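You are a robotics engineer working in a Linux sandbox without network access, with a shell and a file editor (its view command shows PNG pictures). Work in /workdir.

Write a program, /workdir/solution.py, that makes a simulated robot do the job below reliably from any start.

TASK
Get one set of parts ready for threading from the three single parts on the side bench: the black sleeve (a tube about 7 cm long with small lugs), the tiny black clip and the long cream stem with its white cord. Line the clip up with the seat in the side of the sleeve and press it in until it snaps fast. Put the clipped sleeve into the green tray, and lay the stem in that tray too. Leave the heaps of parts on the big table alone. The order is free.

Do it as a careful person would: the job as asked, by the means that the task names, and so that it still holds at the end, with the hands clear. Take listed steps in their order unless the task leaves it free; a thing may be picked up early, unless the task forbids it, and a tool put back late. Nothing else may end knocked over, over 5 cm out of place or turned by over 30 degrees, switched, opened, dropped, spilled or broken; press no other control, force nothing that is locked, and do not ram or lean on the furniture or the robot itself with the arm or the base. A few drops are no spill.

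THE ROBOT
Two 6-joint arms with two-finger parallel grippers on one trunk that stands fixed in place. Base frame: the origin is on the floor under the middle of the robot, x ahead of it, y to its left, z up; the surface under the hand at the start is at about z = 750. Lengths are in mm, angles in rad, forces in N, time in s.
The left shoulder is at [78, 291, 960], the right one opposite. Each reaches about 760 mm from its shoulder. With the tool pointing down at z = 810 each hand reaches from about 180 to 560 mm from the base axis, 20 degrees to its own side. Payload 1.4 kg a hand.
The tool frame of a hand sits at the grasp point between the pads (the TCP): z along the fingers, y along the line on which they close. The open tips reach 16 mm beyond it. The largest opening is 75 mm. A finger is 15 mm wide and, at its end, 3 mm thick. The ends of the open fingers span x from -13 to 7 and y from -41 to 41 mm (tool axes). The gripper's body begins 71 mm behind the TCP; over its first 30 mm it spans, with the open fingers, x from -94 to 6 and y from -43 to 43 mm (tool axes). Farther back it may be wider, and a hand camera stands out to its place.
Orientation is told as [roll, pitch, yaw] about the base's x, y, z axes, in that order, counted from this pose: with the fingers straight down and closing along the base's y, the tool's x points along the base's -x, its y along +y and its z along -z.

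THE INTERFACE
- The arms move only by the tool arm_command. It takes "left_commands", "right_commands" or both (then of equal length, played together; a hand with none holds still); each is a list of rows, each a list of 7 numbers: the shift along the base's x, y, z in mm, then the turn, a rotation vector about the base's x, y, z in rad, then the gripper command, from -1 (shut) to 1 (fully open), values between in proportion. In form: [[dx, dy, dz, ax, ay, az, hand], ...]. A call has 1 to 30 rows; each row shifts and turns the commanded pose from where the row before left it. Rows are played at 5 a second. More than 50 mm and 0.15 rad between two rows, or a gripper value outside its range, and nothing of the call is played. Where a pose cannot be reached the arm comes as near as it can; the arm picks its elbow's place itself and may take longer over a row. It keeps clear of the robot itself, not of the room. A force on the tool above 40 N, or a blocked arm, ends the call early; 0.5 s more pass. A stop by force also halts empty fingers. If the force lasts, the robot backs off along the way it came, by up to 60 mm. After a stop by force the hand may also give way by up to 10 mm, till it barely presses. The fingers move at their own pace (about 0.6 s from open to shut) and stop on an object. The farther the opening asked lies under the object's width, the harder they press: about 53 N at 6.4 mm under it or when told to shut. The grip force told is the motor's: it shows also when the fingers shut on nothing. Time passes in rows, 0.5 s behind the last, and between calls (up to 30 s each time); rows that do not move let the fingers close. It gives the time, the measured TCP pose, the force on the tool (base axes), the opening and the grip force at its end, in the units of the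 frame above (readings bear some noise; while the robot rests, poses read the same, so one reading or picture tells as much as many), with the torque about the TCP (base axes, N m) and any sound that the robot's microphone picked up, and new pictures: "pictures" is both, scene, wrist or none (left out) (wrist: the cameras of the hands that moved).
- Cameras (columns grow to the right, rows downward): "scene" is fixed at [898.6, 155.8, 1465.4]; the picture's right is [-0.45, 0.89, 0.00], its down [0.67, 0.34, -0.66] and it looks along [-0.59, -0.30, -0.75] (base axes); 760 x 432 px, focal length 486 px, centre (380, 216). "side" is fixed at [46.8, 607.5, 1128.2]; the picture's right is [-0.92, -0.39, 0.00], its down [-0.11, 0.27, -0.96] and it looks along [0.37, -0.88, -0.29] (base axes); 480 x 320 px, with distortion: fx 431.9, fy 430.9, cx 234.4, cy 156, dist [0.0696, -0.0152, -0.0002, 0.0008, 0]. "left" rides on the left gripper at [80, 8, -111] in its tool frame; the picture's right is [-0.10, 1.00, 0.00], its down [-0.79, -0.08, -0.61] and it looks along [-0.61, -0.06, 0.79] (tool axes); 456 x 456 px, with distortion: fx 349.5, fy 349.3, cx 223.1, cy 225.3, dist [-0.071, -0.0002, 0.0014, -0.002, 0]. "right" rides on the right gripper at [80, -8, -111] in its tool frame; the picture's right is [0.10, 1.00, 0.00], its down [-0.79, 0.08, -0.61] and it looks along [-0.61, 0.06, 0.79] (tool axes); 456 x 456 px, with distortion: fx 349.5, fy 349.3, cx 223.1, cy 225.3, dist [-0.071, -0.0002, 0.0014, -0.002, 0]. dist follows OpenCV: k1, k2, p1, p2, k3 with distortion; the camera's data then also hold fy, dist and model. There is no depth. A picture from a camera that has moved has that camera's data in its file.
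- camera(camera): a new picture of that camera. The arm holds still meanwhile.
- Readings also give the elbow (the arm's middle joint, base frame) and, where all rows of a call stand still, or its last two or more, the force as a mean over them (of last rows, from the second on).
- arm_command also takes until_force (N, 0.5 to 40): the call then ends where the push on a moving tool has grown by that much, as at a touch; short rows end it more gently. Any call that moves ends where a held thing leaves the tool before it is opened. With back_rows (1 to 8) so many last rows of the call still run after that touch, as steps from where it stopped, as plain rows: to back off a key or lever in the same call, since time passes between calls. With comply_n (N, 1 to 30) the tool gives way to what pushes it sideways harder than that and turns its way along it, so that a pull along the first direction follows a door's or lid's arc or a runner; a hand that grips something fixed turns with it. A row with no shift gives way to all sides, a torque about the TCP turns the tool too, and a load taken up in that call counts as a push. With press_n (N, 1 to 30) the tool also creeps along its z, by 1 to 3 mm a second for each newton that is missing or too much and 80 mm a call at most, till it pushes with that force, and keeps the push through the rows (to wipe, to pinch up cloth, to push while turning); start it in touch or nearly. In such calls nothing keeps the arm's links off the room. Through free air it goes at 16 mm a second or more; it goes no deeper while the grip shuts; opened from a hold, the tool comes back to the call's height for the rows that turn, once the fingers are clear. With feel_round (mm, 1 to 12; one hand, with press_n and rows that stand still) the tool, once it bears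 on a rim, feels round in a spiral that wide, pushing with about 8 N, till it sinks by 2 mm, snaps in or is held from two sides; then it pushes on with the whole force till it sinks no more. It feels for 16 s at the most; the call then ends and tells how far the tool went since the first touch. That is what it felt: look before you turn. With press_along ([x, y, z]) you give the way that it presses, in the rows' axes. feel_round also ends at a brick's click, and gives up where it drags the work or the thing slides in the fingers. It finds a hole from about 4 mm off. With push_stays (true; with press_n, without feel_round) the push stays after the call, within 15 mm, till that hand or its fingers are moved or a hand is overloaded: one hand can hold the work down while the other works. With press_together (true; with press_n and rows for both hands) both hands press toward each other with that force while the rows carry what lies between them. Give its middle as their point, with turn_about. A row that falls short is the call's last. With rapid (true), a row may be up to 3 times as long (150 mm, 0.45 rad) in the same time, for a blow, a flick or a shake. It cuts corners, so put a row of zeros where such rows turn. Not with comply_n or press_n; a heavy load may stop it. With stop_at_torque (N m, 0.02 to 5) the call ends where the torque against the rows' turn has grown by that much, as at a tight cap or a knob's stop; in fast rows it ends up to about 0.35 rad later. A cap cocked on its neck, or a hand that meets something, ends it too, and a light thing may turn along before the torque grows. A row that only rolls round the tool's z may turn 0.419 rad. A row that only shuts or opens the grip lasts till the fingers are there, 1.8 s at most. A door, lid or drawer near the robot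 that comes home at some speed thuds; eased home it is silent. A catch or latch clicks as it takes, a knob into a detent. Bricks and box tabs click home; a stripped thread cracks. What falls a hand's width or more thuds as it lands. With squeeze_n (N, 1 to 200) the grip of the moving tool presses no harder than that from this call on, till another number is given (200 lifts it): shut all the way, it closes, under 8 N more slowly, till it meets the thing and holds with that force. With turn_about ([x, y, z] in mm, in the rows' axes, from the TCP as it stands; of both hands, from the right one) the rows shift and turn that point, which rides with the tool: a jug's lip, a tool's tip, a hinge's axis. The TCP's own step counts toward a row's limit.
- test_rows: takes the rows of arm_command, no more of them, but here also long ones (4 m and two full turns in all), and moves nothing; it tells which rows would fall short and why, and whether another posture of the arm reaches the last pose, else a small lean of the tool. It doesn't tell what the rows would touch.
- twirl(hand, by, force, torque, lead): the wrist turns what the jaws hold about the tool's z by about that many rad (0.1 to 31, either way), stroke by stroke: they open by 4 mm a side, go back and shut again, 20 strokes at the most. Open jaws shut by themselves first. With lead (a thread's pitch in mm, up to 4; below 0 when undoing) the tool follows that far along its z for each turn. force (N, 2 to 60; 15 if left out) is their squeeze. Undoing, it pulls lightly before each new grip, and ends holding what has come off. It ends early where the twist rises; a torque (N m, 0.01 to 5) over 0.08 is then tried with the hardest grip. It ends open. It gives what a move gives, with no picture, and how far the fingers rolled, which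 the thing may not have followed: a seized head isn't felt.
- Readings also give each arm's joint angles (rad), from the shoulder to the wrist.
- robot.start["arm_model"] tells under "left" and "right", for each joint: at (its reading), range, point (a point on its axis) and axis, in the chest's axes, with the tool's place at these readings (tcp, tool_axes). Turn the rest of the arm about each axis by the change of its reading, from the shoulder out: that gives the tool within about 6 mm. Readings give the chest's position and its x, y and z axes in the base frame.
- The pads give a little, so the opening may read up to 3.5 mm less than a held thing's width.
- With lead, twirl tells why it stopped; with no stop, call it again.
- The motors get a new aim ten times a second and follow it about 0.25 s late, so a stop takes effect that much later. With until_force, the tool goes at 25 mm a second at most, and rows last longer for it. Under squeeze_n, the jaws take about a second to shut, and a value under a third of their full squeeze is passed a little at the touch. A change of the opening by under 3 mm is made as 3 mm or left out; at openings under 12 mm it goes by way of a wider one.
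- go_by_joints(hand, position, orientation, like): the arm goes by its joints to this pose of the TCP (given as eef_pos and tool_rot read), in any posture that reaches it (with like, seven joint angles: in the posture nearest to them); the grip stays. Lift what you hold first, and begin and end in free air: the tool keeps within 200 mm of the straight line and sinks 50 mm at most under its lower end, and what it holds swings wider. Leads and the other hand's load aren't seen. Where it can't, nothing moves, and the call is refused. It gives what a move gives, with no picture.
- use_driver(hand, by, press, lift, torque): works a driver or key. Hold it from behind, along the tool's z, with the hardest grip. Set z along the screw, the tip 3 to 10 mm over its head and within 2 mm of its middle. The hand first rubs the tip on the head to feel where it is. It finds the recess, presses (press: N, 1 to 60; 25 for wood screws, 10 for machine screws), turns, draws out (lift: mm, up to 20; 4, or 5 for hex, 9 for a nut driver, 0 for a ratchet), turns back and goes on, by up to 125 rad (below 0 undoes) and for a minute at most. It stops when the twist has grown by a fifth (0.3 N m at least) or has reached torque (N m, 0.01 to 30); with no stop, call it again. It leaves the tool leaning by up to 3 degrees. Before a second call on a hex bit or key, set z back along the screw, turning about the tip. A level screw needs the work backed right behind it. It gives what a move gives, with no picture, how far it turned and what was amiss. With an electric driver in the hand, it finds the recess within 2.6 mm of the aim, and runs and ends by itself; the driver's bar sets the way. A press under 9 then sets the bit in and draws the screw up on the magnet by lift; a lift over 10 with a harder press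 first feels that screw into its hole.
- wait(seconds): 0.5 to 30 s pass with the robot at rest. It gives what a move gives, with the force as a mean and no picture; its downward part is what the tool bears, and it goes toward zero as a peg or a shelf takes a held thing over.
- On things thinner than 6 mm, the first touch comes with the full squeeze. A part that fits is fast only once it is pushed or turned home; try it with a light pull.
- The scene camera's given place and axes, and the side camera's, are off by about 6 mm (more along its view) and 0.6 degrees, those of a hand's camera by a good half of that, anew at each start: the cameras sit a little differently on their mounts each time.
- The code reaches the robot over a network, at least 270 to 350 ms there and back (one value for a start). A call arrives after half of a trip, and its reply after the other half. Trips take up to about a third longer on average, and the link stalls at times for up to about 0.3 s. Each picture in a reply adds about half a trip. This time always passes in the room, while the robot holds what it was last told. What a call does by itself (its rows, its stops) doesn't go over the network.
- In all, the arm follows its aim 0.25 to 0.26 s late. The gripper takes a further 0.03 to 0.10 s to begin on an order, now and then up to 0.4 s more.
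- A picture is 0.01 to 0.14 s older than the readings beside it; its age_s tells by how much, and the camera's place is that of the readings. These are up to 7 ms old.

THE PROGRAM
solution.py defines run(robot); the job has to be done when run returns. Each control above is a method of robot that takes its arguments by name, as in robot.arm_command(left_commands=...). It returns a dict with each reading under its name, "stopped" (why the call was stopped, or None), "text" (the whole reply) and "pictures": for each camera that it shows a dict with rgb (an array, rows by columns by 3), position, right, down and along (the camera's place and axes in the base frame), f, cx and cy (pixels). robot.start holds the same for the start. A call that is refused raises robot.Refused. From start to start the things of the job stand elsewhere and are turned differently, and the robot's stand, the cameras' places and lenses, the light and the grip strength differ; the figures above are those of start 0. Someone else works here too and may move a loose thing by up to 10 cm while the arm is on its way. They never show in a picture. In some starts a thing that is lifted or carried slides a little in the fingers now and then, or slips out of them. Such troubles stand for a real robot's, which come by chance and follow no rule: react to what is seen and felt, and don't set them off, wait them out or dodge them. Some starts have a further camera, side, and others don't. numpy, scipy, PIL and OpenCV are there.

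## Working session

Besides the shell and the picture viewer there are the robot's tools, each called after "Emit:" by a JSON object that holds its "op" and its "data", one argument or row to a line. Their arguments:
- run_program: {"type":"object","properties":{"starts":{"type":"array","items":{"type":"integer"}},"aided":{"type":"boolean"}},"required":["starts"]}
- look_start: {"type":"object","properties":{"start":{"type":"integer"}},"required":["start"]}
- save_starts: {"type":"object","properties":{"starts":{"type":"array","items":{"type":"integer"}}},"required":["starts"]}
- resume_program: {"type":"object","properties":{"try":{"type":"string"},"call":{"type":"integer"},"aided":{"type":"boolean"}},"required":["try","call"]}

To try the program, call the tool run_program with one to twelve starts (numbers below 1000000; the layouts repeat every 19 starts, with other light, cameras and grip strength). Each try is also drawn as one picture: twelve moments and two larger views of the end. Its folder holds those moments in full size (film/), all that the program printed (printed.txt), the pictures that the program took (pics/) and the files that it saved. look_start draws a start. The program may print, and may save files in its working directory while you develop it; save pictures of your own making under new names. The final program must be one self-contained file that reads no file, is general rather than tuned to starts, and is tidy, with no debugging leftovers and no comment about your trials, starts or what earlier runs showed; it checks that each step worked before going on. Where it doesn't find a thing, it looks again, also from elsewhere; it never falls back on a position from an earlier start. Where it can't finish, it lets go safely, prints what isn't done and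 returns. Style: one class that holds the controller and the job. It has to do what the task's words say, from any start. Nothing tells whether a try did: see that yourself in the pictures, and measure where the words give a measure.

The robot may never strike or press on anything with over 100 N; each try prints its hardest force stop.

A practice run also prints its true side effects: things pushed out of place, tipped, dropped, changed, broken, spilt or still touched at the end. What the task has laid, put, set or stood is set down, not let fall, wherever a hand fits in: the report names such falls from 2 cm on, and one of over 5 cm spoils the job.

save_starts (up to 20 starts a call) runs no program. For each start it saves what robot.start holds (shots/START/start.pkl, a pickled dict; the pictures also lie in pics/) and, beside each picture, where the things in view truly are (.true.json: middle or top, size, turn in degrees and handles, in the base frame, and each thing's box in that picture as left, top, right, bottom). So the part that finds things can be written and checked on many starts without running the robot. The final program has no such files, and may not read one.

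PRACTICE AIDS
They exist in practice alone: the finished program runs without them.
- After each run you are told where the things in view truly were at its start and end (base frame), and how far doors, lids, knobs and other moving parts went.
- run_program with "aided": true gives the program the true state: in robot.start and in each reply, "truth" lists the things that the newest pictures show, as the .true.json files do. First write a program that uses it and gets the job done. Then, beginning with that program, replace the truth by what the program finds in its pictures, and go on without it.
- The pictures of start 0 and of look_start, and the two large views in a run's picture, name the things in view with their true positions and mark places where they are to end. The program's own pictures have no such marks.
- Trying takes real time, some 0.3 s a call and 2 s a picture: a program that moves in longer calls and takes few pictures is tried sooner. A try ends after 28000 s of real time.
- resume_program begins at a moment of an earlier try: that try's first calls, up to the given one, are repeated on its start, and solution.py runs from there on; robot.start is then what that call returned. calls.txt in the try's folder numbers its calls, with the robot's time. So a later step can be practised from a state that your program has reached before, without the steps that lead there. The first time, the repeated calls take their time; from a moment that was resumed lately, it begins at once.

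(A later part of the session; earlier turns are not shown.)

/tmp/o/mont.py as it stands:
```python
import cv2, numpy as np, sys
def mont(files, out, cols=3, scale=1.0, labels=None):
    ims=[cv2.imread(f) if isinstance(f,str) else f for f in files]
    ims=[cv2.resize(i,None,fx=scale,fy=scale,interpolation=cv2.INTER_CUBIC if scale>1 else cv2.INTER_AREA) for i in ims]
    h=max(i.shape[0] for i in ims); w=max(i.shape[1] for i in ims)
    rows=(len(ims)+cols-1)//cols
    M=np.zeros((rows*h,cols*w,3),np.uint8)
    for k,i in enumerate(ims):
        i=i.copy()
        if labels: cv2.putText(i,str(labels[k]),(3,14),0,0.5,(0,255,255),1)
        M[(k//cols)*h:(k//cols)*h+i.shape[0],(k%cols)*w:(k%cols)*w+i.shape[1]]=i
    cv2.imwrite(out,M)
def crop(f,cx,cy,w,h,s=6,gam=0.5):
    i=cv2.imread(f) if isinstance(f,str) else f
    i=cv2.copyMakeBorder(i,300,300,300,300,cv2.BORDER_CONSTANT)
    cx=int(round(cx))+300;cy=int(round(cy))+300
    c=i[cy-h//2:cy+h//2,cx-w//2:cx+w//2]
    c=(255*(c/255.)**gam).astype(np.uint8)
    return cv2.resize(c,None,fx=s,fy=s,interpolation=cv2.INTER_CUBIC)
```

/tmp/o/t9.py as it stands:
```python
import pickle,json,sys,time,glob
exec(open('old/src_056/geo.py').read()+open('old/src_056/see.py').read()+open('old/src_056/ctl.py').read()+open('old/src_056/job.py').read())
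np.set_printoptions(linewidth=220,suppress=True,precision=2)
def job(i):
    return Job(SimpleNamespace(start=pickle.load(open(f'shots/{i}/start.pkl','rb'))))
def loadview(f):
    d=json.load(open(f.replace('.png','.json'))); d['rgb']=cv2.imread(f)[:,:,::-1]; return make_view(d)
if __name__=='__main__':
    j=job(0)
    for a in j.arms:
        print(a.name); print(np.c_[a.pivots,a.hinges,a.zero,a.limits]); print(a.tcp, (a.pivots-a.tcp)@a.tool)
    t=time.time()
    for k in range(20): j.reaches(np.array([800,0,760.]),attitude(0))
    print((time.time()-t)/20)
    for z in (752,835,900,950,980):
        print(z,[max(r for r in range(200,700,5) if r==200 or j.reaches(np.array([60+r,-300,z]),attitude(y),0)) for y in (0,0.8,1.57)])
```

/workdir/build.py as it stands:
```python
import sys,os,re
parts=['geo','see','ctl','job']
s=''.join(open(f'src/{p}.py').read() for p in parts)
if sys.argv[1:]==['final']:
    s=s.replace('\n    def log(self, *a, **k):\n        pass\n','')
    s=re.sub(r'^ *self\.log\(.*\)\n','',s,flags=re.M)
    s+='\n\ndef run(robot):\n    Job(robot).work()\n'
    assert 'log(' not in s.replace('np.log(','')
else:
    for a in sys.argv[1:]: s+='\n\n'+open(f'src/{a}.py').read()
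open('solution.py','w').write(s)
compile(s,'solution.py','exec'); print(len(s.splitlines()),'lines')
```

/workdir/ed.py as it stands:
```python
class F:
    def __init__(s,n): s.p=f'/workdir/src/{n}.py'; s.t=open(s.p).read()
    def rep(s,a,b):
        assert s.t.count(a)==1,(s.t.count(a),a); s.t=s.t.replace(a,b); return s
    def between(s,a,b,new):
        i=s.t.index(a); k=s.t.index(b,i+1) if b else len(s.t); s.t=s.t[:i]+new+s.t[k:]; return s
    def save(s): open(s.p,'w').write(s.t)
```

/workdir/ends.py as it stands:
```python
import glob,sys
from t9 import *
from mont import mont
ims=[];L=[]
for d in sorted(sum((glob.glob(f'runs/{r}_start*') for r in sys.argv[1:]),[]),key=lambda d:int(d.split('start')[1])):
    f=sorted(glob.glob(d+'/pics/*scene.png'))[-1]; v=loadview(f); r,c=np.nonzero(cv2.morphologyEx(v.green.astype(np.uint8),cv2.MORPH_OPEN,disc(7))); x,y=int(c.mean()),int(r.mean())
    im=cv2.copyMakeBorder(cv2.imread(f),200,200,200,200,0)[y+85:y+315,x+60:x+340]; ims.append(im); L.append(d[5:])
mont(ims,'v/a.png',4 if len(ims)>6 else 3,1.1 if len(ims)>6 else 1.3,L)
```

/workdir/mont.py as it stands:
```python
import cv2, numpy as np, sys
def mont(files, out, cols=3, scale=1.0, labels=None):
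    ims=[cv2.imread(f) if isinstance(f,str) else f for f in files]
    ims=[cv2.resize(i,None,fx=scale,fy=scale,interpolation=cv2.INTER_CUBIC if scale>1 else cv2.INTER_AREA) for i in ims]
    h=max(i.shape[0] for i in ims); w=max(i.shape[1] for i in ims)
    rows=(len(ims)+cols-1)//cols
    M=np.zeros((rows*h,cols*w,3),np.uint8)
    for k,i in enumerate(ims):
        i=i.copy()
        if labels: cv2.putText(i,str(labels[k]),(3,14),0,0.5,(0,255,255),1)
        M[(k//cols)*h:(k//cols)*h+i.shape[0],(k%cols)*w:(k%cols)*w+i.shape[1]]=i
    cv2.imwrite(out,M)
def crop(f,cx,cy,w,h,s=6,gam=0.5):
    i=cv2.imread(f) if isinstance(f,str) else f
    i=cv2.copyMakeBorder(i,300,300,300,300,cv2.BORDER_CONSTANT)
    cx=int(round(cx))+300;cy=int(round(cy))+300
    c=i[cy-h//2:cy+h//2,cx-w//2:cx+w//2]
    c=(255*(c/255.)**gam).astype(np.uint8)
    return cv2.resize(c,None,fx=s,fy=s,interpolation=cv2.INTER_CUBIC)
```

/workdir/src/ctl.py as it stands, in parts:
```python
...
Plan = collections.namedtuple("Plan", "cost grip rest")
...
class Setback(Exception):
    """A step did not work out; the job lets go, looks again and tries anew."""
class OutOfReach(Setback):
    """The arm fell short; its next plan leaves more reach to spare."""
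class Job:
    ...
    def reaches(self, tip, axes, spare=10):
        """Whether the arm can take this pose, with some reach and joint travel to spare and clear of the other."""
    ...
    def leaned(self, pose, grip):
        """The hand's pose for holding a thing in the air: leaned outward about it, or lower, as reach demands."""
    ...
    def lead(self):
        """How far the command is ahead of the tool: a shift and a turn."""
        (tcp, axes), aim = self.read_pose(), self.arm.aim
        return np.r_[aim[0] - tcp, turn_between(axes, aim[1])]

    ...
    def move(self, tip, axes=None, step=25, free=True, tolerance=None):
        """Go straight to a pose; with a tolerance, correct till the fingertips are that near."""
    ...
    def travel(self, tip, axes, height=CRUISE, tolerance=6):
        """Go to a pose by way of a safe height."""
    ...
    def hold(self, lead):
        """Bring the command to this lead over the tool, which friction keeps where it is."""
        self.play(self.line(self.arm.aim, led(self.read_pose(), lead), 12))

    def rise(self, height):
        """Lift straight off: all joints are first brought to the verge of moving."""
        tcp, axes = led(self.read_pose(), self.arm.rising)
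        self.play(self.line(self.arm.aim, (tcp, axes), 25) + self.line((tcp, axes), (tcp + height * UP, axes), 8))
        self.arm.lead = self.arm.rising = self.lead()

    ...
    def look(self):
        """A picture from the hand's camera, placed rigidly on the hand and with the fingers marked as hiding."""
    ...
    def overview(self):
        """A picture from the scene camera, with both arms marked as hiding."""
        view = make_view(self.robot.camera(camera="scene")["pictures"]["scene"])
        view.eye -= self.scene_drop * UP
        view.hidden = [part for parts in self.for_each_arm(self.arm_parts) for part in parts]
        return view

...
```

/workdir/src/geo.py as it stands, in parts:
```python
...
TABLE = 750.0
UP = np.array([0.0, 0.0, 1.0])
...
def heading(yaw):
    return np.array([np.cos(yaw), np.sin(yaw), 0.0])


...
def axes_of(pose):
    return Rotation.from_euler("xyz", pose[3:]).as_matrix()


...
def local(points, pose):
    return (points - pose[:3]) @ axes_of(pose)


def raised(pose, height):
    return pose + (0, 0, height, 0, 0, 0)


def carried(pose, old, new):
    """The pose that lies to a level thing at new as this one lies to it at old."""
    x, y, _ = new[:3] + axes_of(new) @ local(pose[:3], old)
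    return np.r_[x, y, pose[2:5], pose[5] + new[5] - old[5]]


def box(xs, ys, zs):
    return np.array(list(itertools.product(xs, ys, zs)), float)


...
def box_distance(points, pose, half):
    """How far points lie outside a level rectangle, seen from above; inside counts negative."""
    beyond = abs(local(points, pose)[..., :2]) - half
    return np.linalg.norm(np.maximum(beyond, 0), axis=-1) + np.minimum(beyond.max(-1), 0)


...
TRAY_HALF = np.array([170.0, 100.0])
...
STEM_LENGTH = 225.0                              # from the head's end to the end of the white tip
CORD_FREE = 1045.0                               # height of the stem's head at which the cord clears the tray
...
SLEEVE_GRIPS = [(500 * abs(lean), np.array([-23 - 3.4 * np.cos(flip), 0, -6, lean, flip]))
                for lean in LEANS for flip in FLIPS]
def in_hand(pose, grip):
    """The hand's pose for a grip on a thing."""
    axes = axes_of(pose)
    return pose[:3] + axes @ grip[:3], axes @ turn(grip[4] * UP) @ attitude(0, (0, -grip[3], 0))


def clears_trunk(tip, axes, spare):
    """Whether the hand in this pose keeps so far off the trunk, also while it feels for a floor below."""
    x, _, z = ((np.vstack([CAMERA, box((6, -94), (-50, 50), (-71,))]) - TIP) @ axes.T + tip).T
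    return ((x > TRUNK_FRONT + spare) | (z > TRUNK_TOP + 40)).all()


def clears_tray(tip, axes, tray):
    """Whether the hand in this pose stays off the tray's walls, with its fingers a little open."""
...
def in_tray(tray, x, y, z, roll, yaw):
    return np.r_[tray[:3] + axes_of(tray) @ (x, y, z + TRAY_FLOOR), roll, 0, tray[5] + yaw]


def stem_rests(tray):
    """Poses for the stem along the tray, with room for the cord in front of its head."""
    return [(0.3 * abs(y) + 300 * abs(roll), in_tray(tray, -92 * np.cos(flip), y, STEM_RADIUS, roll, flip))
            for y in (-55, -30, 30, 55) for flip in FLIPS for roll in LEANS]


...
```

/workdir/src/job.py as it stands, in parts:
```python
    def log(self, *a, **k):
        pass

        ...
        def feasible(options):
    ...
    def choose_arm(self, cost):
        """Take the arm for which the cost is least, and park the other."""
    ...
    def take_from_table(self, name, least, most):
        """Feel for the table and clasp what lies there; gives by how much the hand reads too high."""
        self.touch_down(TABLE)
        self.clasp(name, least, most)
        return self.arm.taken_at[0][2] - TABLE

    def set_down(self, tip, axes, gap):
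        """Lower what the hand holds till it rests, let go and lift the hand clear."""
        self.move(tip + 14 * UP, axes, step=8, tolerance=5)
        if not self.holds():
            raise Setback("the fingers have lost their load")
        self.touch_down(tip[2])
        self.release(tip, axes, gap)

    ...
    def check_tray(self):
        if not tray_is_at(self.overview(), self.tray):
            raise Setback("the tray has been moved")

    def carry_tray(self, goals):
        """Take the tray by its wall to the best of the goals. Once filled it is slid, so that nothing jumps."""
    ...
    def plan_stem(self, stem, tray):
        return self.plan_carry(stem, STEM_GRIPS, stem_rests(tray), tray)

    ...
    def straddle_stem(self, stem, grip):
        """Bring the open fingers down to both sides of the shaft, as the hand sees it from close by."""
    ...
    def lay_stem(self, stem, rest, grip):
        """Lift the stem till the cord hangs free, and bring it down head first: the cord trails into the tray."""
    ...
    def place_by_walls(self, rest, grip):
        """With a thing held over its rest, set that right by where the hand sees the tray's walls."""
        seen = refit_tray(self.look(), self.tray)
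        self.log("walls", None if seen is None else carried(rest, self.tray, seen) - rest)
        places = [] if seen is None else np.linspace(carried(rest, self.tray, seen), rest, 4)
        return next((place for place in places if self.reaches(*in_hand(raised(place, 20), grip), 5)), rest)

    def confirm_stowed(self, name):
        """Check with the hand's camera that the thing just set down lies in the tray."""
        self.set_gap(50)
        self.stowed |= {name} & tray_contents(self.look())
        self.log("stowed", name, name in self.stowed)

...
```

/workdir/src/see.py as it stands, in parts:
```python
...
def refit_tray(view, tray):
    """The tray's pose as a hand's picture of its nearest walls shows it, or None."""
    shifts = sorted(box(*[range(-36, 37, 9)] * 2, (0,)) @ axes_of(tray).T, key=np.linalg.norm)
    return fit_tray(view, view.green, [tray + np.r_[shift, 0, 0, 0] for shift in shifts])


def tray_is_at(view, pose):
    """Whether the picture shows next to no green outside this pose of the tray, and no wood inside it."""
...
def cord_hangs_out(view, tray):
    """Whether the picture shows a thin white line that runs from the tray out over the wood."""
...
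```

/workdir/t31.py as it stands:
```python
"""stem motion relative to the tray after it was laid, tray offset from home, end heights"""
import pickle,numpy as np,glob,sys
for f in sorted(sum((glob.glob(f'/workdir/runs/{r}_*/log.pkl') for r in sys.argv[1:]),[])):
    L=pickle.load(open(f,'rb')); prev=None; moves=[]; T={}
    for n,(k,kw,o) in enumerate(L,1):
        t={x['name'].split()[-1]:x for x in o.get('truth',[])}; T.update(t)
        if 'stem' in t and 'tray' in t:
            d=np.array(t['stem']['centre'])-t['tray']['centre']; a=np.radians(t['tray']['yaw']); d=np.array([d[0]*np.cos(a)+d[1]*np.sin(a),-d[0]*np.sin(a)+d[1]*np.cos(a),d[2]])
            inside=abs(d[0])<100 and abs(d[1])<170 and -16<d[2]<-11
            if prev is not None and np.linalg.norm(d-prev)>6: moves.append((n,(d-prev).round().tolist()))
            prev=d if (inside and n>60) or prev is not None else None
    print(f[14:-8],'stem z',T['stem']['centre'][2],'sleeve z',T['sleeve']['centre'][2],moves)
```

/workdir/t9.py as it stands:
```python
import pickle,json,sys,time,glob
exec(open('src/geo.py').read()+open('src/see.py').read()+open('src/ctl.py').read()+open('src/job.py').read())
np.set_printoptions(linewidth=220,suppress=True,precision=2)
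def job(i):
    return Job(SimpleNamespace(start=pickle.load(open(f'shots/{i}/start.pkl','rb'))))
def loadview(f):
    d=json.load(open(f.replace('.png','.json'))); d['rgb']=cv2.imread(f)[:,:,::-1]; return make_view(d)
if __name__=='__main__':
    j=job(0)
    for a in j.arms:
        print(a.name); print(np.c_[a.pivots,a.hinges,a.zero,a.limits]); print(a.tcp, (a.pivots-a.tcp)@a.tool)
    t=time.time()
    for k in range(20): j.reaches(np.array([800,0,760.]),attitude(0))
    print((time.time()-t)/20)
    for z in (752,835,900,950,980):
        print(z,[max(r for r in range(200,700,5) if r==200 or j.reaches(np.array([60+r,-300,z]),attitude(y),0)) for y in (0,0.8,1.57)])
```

```bash
cd /workdir && cp -r src old/src_070 && cat > e71.py <<'EOF'
from ed import F
j=F('job')
j.between('    def plan_carry(self, pose, grips, rests, tray=None):','    def choose_arm(', '''    def feasible(self, options, tray):
        """Of (cost, grip, pose) options those that the arm can take, the cheapest first and with its strain added.

        The hand has to stay off the walls of the tray, if its pose is given.
        """
        rated = [(cost, self.strain(*in_hand(at, grip)), grip, at) for cost, grip, at in options]
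        for cost, strain, grip, at in sorted(rated, key=lambda option: option[0] + option[1]):
            tip, axes = in_hand(at, grip)
            if (strain < CRAMPED and clears_trunk(tip, axes, 12 + self.arm.caution)
                    and (tray is None or clears_tray(tip, axes, tray))
                    and self.reaches(tip + 55 * UP, axes) and self.reaches(tip, axes)):
                yield Plan(cost + strain, grip, at)

    def plan_carry(self, pose, grips, rests, tray=None):
        """The arm's best way to take a thing to one of the rests."""
        plans = []
        for cost, grip, _ in itertools.islice(self.feasible([(cost, grip, pose) for cost, grip in grips], tray), 40):
            plans += itertools.islice(self.feasible([(cost + more, grip, rest) for more, rest in rests], tray), 1)
        return min(plans, key=lambda plan: plan.cost, default=Plan(np.inf, None, None))

    def best_rest(self, grip, rests):
        """The best of the rests for the thing that the hand holds with this grip."""
        for plan in self.feasible([(cost, grip, rest) for cost, rest in rests], self.tray):
            return plan.rest
        raise Setback("there is no place for the load within reach")

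''')
j.between('    def check_tray(self):','    def carry_tray(','''    def tray_has_moved(self):
        """Look whether the tray has left its place; if so, it is followed to the new one."""
        view = self.overview()
        if tray_is_at(view, self.tray):
            return False
        seen = refit_tray(view, self.tray, 108)
        if seen is None:
            raise Setback("the tray has gone from its place")
        self.log("tray moved", seen - self.tray)
        self.tray = np.r_[seen[:2], TABLE, seen[3:]]
        return True

''')
j.rep('''        self.check_tray()
        seen = refit_tray(view, self.tray)
''','''        if self.tray_has_moved():
            raise Setback("the tray has been moved")
        seen = refit_tray(view, self.tray, 36)
''')
j.rep('''        _, grip, rest = self.plan_stem(stem, self.tray)
        if grip is None:
            raise OutOfReach("the stem is out of reach")
        self.log("stem plan", grip, rest)
        self.straddle_stem(stem, grip)
        too_high = self.take_from_table("stem", 3.5, 13)
        self.lay_stem(stem, raised(rest, too_high), grip)
''','''        grip = self.plan_stem(stem, self.tray).grip
        if grip is None:
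            raise OutOfReach("the stem is out of reach")
        self.log("stem plan", grip)
        self.straddle_stem(stem, grip)
        too_high = self.take_from_table("stem", 3.5, 13)
        self.rise(25)
        for height in (60, 190):
            self.move(*self.leaned(raised(stem, height), grip), step=20)
        for tries_left in (3, 2, 1, 0):
            if self.lay_stem(raised(self.best_rest(grip, stem_rests(self.tray)), too_high), grip, tries_left):
                return self.confirm_stowed("stem")
        raise Setback("the tray does not stay in its place")
''')
j.between('    def lay_stem(','    def place_by_walls(','''    def lay_stem(self, rest, grip, fussy):
        """From so high that the cord hangs free, bring the stem down head first: the cord trails into the tray.

        Tells whether it was set down. It is not if the tray has moved or, when fussy, if the cord hangs out.
        """
        x, y, _ = local(rest[:3], self.tray)
        entry = in_tray(self.tray, -x, y - np.copysign(75, y), CORD_FREE - TABLE, 0, rest[5] - self.tray[5])
        ahead = np.r_[12 * heading(rest[5]), 0, 0, 0]
        low = raised(rest + ahead, 55)
        self.move(*self.leaned(entry, grip), step=20)
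        if self.tray_has_moved():
            return False
        self.move(*self.leaned(0.4 * entry + 0.6 * low, grip), step=15)
        self.move(*in_hand(low, grip), step=12, tolerance=8)
        if self.tray_has_moved():
            return False
        place = self.place_by_walls(rest, grip)
        self.move(*in_hand(raised(place + ahead, 20), grip), step=10)
        if fussy and cord_hangs_out(self.overview(), self.tray):
            self.log("cord out")
            self.move(*in_hand(low, grip), step=12)
            return False
        self.stem_in_tray = local(stretch(rest, -10, STEM_LENGTH + 10), self.tray)
        self.set_down(*in_hand(place, grip), 26)
        return True

''')
j.rep("seen = refit_tray(self.look(), self.tray)","seen = refit_tray(self.look(), self.tray, 36)")
j.rep('''        _, grip, rest = self.plan_carry(sleeve, SLEEVE_GRIPS, rests, self.tray)
        if grip is None:
            raise OutOfReach("the sleeve is out of reach")
        self.log("sleeve plan", grip, rest)
''','''        grip = self.plan_carry(sleeve, SLEEVE_GRIPS, rests, self.tray).grip
        if grip is None:
            raise OutOfReach("the sleeve is out of reach")
        self.log("sleeve plan", grip)
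''')
j.between('        rest = raised(rest, self.take_from_table("sleeve", 11, 24))','    # ------------------------------------------------------------ the job','''        too_high = self.take_from_table("sleeve", 11, 24)
        self.rise(25)
        self.lay_sleeve(grip, rests, too_high)

    def lay_sleeve(self, grip, rests, too_high):
        """Set the held sleeve down at the best of the rests, as these lie once the hand has got there."""
        for _ in range(3):
            tray, rest = self.tray, raised(self.best_rest(grip, rests), too_high)
            tip, axes = in_hand(rest, grip)
            self.travel(tip + 55 * UP, axes, tip[2] + 60)
            if not self.tray_has_moved():
                place = self.place_by_walls(rest, grip) if box_distance(rest[:3], tray, TRAY_HALF) < 0 else rest
                self.move(*in_hand(raised(place, 55), grip), step=12)
                return self.set_down(*in_hand(place, grip), 32)
            rests = rests_after_shift(rests, tray, self.tray)
        raise Setback("the tray does not stay in its place")

''')
j.rep("if way > 85 and box_distance(spot, self.tray, TRAY_HALF) > 100:","if way > 85 and box_distance(spot, self.tray, TRAY_HALF) > ELBOW_ROOM:")
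j.save()
g=F('geo')
g.rep('''def stretch(pose, start, end):''','''def rests_after_shift(rests, old, new):
    """The rests once the tray has gone from old to new: those in it go along, those close to it are lost."""
    return ([(cost, carried(rest, old, new)) for cost, rest in rests if box_distance(rest[:3], old, TRAY_HALF) < 0]
            + [(cost, rest) for cost, rest in rests
               if min(box_distance(rest[:3], tray, TRAY_HALF) for tray in (old, new)) > ELBOW_ROOM])


def stretch(pose, start, end):''')
g.rep('''CRAMPED = 800.0 ''','''ELBOW_ROOM = 100.0                               # how far from the tray the sleeve is laid on the table
CRAMPED = 800.0 ''')
g.rep('''FULL_GAP = 75.0
''','''BLOCKED = 34.0                                   # a hand that trails its command farther has met something
FULL_GAP = 75.0
''')
g.save()
s=F('see')
s.rep('''def refit_tray(view, tray):
    """The tray's pose as a hand's picture of its nearest walls shows it, or None."""
    shifts = sorted(box(*[range(-36, 37, 9)] * 2, (0,)) @ axes_of(tray).T, key=np.linalg.norm)
''','''def refit_tray(view, tray, reach):
    """The tray's pose within reach of a known one, from as much of its walls as the picture shows, or None."""
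    shifts = sorted(box(*[np.linspace(-reach, reach, 9)] * 2, (0,)) @ axes_of(tray).T, key=np.linalg.norm)
''')
s.save()
c=F('ctl')
c.rep('''            if free:
                self.arm.lead = self.lead()
''','''            if free and np.linalg.norm(self.lead()[:3]) > BLOCKED:
                self.hold(self.arm.lead)
                raise Setback("the hand has met something")
            if free:
                self.arm.lead = self.lead()
''')
c.save()
EOF
python3 e71.py && python3 build.py dev x6 && cat lg.py | head -60
```

```text
1580 lines
"""replay helper: views as the job saw them"""
from t9 import *
from mont import mont
def pics(run):
    return sorted(glob.glob(f'runs/{run}/pics/*.png'))
def picat(run,n):
    """picture file of spy call n (1-based)"""
    log=pickle.load(open(f'runs/{run}/log.pkl','rb'))
    k=sum(1 for c in log[:n] if c[0]=='camera')
    return [f for f in pics(run) if not f.split('/')[-1].startswith('000')][k-1]
class Rep(Job):
    pass
def jobat(run,n,arm=None):
    """a Job with the hand calibration as logged up to call n, and the view of that call"""
    import re
    log=pickle.load(open(f'runs/{run}/log.pkl','rb')); i=int(run.split('start')[1])
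    st=pickle.load(open(f'shots/{i%19}/start.pkl','rb')); f=picat(run,n)
    d=json.load(open(f.replace('.png','.json'))); d['rgb']=cv2.imread(f)[:,:,::-1]
    cam=log[n-1][1]['camera']
    j=Job(SimpleNamespace(start=st,camera=lambda camera:{'pictures':{cam:d}})); j.state={**st,**([{}]+[c[2] for c in log[:n] if c[0]=='arm_command'])[-1]}
    for l in open(f'runs/{run}/more.txt'):
        m=re.match(r'\[(\d+)\] (\w) hand (.*)',l)
        if m and int(m[1])<n:
            a=j.arms['lr'.index(m[2])]; v=re.findall(r'\[([^\[\]]*)\]',m[3]); 
            a.tilt=np.radians(np.array(v[-2].split(),float))
            if float(l.split()[-1])>0.6: a.fingers=a.fingers+np.array(v[-1].split(),float)
    if cam=='scene': return j,j.overview()
    j.arm=j.arms[HANDS.index(cam)]
    return j,j.look()
def truthat(run,n):
    T={}
    for k,kw,o in pickle.load(open(f'runs/{run}/log.pkl','rb'))[:n]:
        for t in o.get('truth',[]): T[t['name'].split()[-1]]=t
    return {k:np.r_[t['centre'],0,0,np.radians(t.get('yaw',0))] for k,t in T.items()}
def show(v,masks=(),parts=()):
    im=np.ascontiguousarray((255*(v.rgb/255)**0.7).astype(np.uint8)[:,:,::-1])
    for m,c in zip(masks,((0,0,255),(255,0,0),(0,255,255))):
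        cv2.drawContours(im,cv2.findContours(m.astype(np.uint8),cv2.RETR_LIST,cv2.CHAIN_APPROX_NONE)[0],-1,c,1)
    for p,c in zip(parts,((255,0,255),(255,255,0))):
        a,b,bl,n=outline(v,p,4); C=np.vstack(p)
        if len(a):
            for q in project(v,C[a]*(1-bl)+C[b]*bl): cv2.circle(im,tuple(q.round().astype(int).tolist()),1,c,-1)
    return im
```

Emit:
{"op": "run_program", "data": {
  "starts": [250,261,262,263,264,265,266,268,269,270,271,272],
  "aided": true
}}

```text
start 250: the program ran to its end; ended at 303 s after 197 calls; force stops 0; side effects: none; picture: runs/071_start250/film.png
truly, at the start (base frame, mm): spare black sleeve middle [334.0, 154.0, 758.0], turned 30.0 degrees; green tray middle [525.0, -123.0, 776.0], turned 2.0 degrees; spare stem middle [389.0, -24.0, 754.0], turned 10.0 degrees; stem's tied cord middle [289.0, -141.0, 752.0]; loose clip middle [280.0, 120.0, 752.0], turned 180.0 degrees
truly, at the end (base frame, mm): spare black sleeve middle [544.0, -53.0, 762.0], turned -87.0 degrees; green tray middle [523.0, -128.0, 772.0], turned 1.0 degrees; spare stem middle [495.0, -175.0, 759.0], turned 90.0 degrees; stem's tied cord middle [546.0, -233.0, 755.0]; white tip middle [495.0, -61.0, 757.0], turned to -1.2 degrees (shut 0.0, open 90.0); loose clip middle [544.0, -55.0, 771.0], turned 95.0 degrees
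truly, parts that move: white tip turns from 0 (shut) to 90 (open) degrees: -1.2 at the start, -80.1 to -1.2 on the way, -1.2 at the end
  [159] heard: snap
Done.

start 261: the program ran to its end; ended at 275 s after 172 calls; force stops 0; side effects: none; picture: runs/071_start261/film.png
truly, at the start (base frame, mm): spare black sleeve middle [332.0, 80.0, 758.0], turned -102.0 degrees; green tray middle [525.0, -173.0, 776.0], turned 2.0 degrees; spare stem middle [389.0, -74.0, 754.0], turned 10.0 degrees; loose clip middle [280.0, 70.0, 752.0], turned 180.0 degrees; stem's tied cord middle [289.0, -191.0, 752.0]
truly, at the end (base frame, mm): spare black sleeve middle [507.0, -187.0, 762.0], turned -85.0 degrees; green tray middle [483.0, -262.0, 772.0], turned 2.0 degrees; spare stem middle [457.0, -259.0, 759.0], turned 91.0 degrees; loose clip middle [507.0, -189.0, 771.0], turned 95.0 degrees; stem's tied cord middle [514.0, -333.0, 756.0]
truly, parts that move: white tip turns from 0 (shut) to 90 (open) degrees: -1.2 at the start, -74.2 to -1.2 on the way, -1.2 at the end
  [5] MOVED tray [525.0, -173.0, 776.0] [505.0, -220.0, 776.0]
  [6] MOVED tray [505.0, -220.0, 776.0] [485.0, -261.0, 773.0]
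Setback: the tray has been moved.
   at [13]
  [127] heard: snap
Done.

start 262: the program ran to its end; ended at 276 s after 176 calls; force stops 0; side effects: none; picture: runs/071_start262/film.png
truly, at the start (base frame, mm): spare black sleeve middle [439.0, 100.0, 758.0], turned 50.0 degrees; green tray middle [525.0, -123.0, 776.0], turned 2.0 degrees; spare stem middle [389.0, -24.0, 754.0], turned 10.0 degrees; loose clip middle [280.0, 120.0, 752.0], turned 180.0 degrees; stem's tied cord middle [289.0, -141.0, 752.0]
truly, at the end (base frame, mm): spare black sleeve middle [528.0, -192.0, 762.0], turned 92.0 degrees; green tray middle [502.0, -217.0, 772.0], turned 2.0 degrees; spare stem middle [480.0, -199.0, 759.0], turned 91.0 degrees; stem's tied cord middle [475.0, -308.0, 757.0]; loose clip middle [528.0, -190.0, 771.0], turned -86.0 degrees
truly, parts that move: white tip turns from 0 (shut) to 90 (open) degrees: -1.2 at the start, -76.4 to -1.2 on the way, -1.2 at the end
  [5] MOVED tray [525.0, -123.0, 776.0] [510.0, -186.0, 776.0]
  [6] MOVED tray [510.0, -186.0, 776.0] [502.0, -217.0, 772.0]
Setback: the tray has been moved.
   at [14]
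  [137] heard: snap
Done.

start 263: the program ran to its end; ended at 342 s after 207 calls; force stops 0; side effects: none; picture: runs/071_start263/film.png
truly, at the start (base frame, mm): spare black sleeve middle [365.0, 0.0, 758.0], turned -71.0 degrees; green tray middle [623.0, 125.0, 776.0], turned 92.0 degrees; spare stem middle [524.0, -11.0, 754.0], turned 100.0 degrees; loose clip middle [380.0, -120.0, 752.0], turned -90.0 degrees; stem's tied cord middle [641.0, -111.0, 752.0]
truly, at the end (base frame, mm): spare black sleeve middle [546.0, 117.0, 762.0], turned 1.0 degrees; green tray middle [622.0, 137.0, 772.0], turned 91.0 degrees; spare stem middle [606.0, 175.0, 759.0], turned -172.0 degrees; white tip middle [492.0, 159.0, 757.0], turned to -1.2 degrees (shut 0.0, open 90.0); loose clip middle [548.0, 117.0, 771.0], turned 2.0 degrees
truly, parts that move: white tip turns from 0 (shut) to 90 (open) degrees: -1.2 at the start, -73.9 to -1.2 on the way, -1.2 at the end
  [166] heard: snap
Done.

start 264: the program ran to its end; ended at 289 s after 197 calls; force stops 0; side effects: none; picture: runs/071_start264/film.png
truly, at the start (base frame, mm): spare black sleeve middle [316.0, -96.0, 758.0], turned 17.0 degrees; green tray middle [623.0, 125.0, 776.0], turned 92.0 degrees; spare stem middle [524.0, -11.0, 754.0], turned 100.0 degrees; loose clip middle [380.0, -120.0, 752.0], turned -90.0 degrees; stem's tied cord middle [641.0, -111.0, 752.0]
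truly, at the end (base frame, mm): spare black sleeve middle [550.0, 99.0, 762.0], turned 0.0 degrees; green tray middle [626.0, 123.0, 772.0], turned 91.0 degrees; spare stem middle [626.0, 150.0, 759.0], turned 180.0 degrees; white tip middle [511.0, 151.0, 757.0], turned to -1.2 degrees (shut 0.0, open 90.0); loose clip middle [552.0, 99.0, 771.0], turned -180.0 degrees
truly, parts that move: white tip turns from 0 (shut) to 90 (open) degrees: -1.2 at the start, -67.6 to 0.5 on the way, -1.2 at the end
  [153] heard: snap
Done.

start 265: the program ran to its end; ended at 322 s after 212 calls; force stops 0; side effects: none; picture: runs/071_start265/film.png
truly, at the start (base frame, mm): spare black sleeve middle [427.0, 92.0, 758.0], turned -139.0 degrees; green tray middle [525.0, -173.0, 776.0], turned 2.0 degrees; spare stem middle [389.0, -74.0, 754.0], turned 10.0 degrees; loose clip middle [280.0, 70.0, 752.0], turned 180.0 degrees; stem's tied cord middle [289.0, -191.0, 752.0]
truly, at the end (base frame, mm): spare black sleeve middle [551.0, -207.0, 762.0], turned -89.0 degrees; green tray middle [522.0, -171.0, 772.0], turned 1.0 degrees; spare stem middle [491.0, -194.0, 759.0], turned -88.0 degrees; white tip middle [495.0, -308.0, 757.0], turned to -1.2 degrees (shut 0.0, open 90.0); stem's tied cord middle [475.0, -110.0, 756.0]; loose clip middle [551.0, -209.0, 771.0], turned -89.0 degrees
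truly, parts that move: white tip turns from 0 (shut) to 90 (open) degrees: -1.2 at the start, -81.1 to -1.2 on the way, -1.2 at the end
  [166] heard: snap
Done.

start 266: the program ran to its end; ended at 318 s after 213 calls; force stops 0; side effects: none; picture: runs/071_start266/film.png
truly, at the start (base frame, mm): spare black sleeve middle [294.0, -32.0, 758.0], turned -39.0 degrees; green tray middle [575.0, -173.0, 776.0], turned 2.0 degrees; spare stem middle [439.0, -74.0, 754.0], turned 10.0 degrees; stem's tied cord middle [339.0, -191.0, 752.0]; loose clip middle [330.0, 70.0, 752.0], turned 180.0 degrees
truly, at the end (base frame, mm): spare black sleeve middle [597.0, -128.0, 762.0], turned 91.0 degrees; green tray middle [571.0, -180.0, 772.0], turned 1.0 degrees; spare stem middle [539.0, -188.0, 759.0], turned 90.0 degrees; stem's tied cord middle [583.0, -276.0, 756.0]; white tip middle [539.0, -74.0, 757.0], turned to -1.2 degrees (shut 0.0, open 90.0)
truly, parts that move: white tip turns from 0 (shut) to 90 (open) degrees: -1.2 at the start, -79.6 to -1.2 on the way, -1.2 at the end
  [171] heard: snap
Done.

start 268: the program ran to its end; ended at 305 s after 199 calls; force stops 0; side effects: none; picture: runs/071_start268/film.png
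truly, at the start (base frame, mm): spare black sleeve middle [418.0, 144.0, 758.0], turned -70.0 degrees; green tray middle [525.0, -123.0, 776.0], turned 2.0 degrees; spare stem middle [389.0, -24.0, 754.0], turned 10.0 degrees; stem's tied cord middle [289.0, -141.0, 752.0]; loose clip middle [280.0, 120.0, 752.0], turned 180.0 degrees
truly, at the end (base frame, mm): spare black sleeve middle [549.0, -63.0, 762.0], turned -89.0 degrees; green tray middle [523.0, -131.0, 772.0], turned 2.0 degrees; spare stem middle [494.0, -133.0, 759.0], turned 90.0 degrees; stem's tied cord middle [546.0, -216.0, 756.0]; white tip middle [493.0, -19.0, 757.0], turned to -1.2 degrees (shut 0.0, open 90.0)
truly, parts that move: white tip turns from 0 (shut) to 90 (open) degrees: -1.2 at the start, -80.8 to -1.2 on the way, -1.2 at the end
  [160] heard: snap
Done.

start 269: the program ran to its end; ended at 333 s after 214 calls; force stops 0; side effects: none; picture: runs/071_start269/film.png
truly, at the start (base frame, mm): spare black sleeve middle [334.0, 154.0, 758.0], turned 30.0 degrees; green tray middle [525.0, -123.0, 776.0], turned 2.0 degrees; spare stem middle [389.0, -24.0, 754.0], turned 10.0 degrees; stem's tied cord middle [289.0, -141.0, 752.0]; loose clip middle [280.0, 120.0, 752.0], turned 180.0 degrees
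truly, at the end (base frame, mm): spare black sleeve middle [573.0, -57.0, 762.0], turned -91.0 degrees; green tray middle [515.0, -127.0, 772.0], turned 1.0 degrees; spare stem middle [496.0, -118.0, 759.0], turned 91.0 degrees; stem's tied cord middle [533.0, -213.0, 756.0]
truly, parts that move: white tip turns from 0 (shut) to 90 (open) degrees: -1.2 at the start, -78 to -1.2 on the way, -1.2 at the end
  [20] stopped in row 4 (right hand): the held thing left the tool; the commanded pose is now the measured one
Setback: stopped in row 4 (right hand): the held thing left the tool; the commanded pose is now the measured one.
   at [20]
  [177] heard: snap
Done.

start 270: the program ran to its end; ended at 290 s after 195 calls; force stops 0; side effects: none; picture: runs/071_start270/film.png
truly, at the start (base frame, mm): spare black sleeve middle [432.0, 133.0, 758.0], turned 14.0 degrees; green tray middle [575.0, -123.0, 776.0], turned 2.0 degrees; spare stem middle [439.0, -24.0, 754.0], turned 10.0 degrees; loose clip middle [330.0, 120.0, 752.0], turned 180.0 degrees; stem's tied cord middle [339.0, -141.0, 752.0]
truly, at the end (base frame, mm): spare black sleeve middle [633.0, -67.0, 762.0], turned -88.0 degrees; green tray middle [577.0, -134.0, 772.0], turned -1.0 degrees; spare stem middle [552.0, -151.0, 759.0], turned 88.0 degrees; stem's tied cord middle [593.0, -197.0, 755.0]
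truly, parts that move: white tip turns from 0 (shut) to 90 (open) degrees: -1.2 at the start, -90 to -1.1 on the way, -1.2 at the end
  [157] heard: snap
Done.

start 271: the program ran to its end; ended at 330 s after 219 calls; force stops 0; side effects: none; picture: runs/071_start271/film.png
truly, at the start (base frame, mm): spare black sleeve middle [394.0, 142.0, 758.0], turned -62.0 degrees; green tray middle [525.0, -173.0, 776.0], turned 2.0 degrees; spare stem middle [389.0, -74.0, 754.0], turned 10.0 degrees; stem's tied cord middle [289.0, -191.0, 752.0]
truly, at the end (base frame, mm): spare black sleeve middle [578.0, -100.0, 762.0], turned -91.0 degrees; green tray middle [524.0, -174.0, 772.0], turned 2.0 degrees; spare stem middle [502.0, -175.0, 758.0], turned 91.0 degrees; stem's tied cord middle [539.0, -267.0, 756.0]; white tip middle [499.0, -61.0, 757.0], turned to -4.1 degrees (shut 0.0, open 90.0)
truly, parts that move: white tip turns from 0 (shut) to 90 (open) degrees: -1.2 at the start, -81.3 to -1.2 on the way, -4.1 at the end
  [169] heard: snap
Setback: the sleeve is out of reach.
   at [184]
Done.

start 272: the program ran to its end; ended at 333 s after 211 calls; force stops 0; side effects: none; picture: runs/071_start272/film.png
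truly, at the start (base frame, mm): spare black sleeve middle [256.0, -53.0, 758.0], turned 83.0 degrees; green tray middle [520.0, -176.0, 776.0], turned 3.0 degrees; spare stem middle [383.0, -76.0, 754.0], turned 7.0 degrees; loose clip middle [280.0, 70.0, 752.0], turned 180.0 degrees; stem's tied cord middle [245.0, -162.0, 760.0]; steel scoop middle [800.0, -400.0, 771.0], turned 0.0 degrees
truly, at the end (base frame, mm): spare black sleeve middle [548.0, -260.0, 762.0], turned 93.0 degrees; green tray middle [516.0, -181.0, 772.0], turned 3.0 degrees; spare stem middle [490.0, -214.0, 758.0], turned -88.0 degrees; white tip middle [494.0, -328.0, 757.0], turned to -1.2 degrees (shut 0.0, open 90.0); loose clip middle [548.0, -258.0, 771.0], turned -87.0 degrees; stem's tied cord middle [524.0, -116.0, 756.0]
truly, parts that move: white tip turns from 0 (shut) to 90 (open) degrees: 0.6 at the start, -1.5 to 0.6 on the way, -1.2 at the end
  [174] heard: snap
Done.
```

```bash
cd /workdir && python3 t31.py 071; grep -l "tray moved" runs/071*/more.txt; grep -h -A3 "tray moved" runs/071_start250/more.txt; python3 ends.py 071
```

```text
071_start250 stem z 759.0 sleeve z 762.0 []
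071_start261 stem z 759.0 sleeve z 762.0 []
071_start262 stem z 759.0 sleeve z 762.0 []
071_start263 stem z 759.0 sleeve z 762.0 [(82, [7.0, 14.0, -1.0])]
071_start264 stem z 759.0 sleeve z 762.0 []
071_start265 stem z 759.0 sleeve z 762.0 []
071_start266 stem z 759.0 sleeve z 762.0 []
071_start268 stem z 759.0 sleeve z 762.0 []
071_start269 stem z 759.0 sleeve z 762.0 []
071_start270 stem z 759.0 sleeve z 762.0 []
071_start271 stem z 758.0 sleeve z 762.0 [(89, [6.0, -3.0, -2.0])]
071_start272 stem z 758.0 sleeve z 762.0 []
runs/071_start261/more.txt
runs/071_start262/more.txt
```

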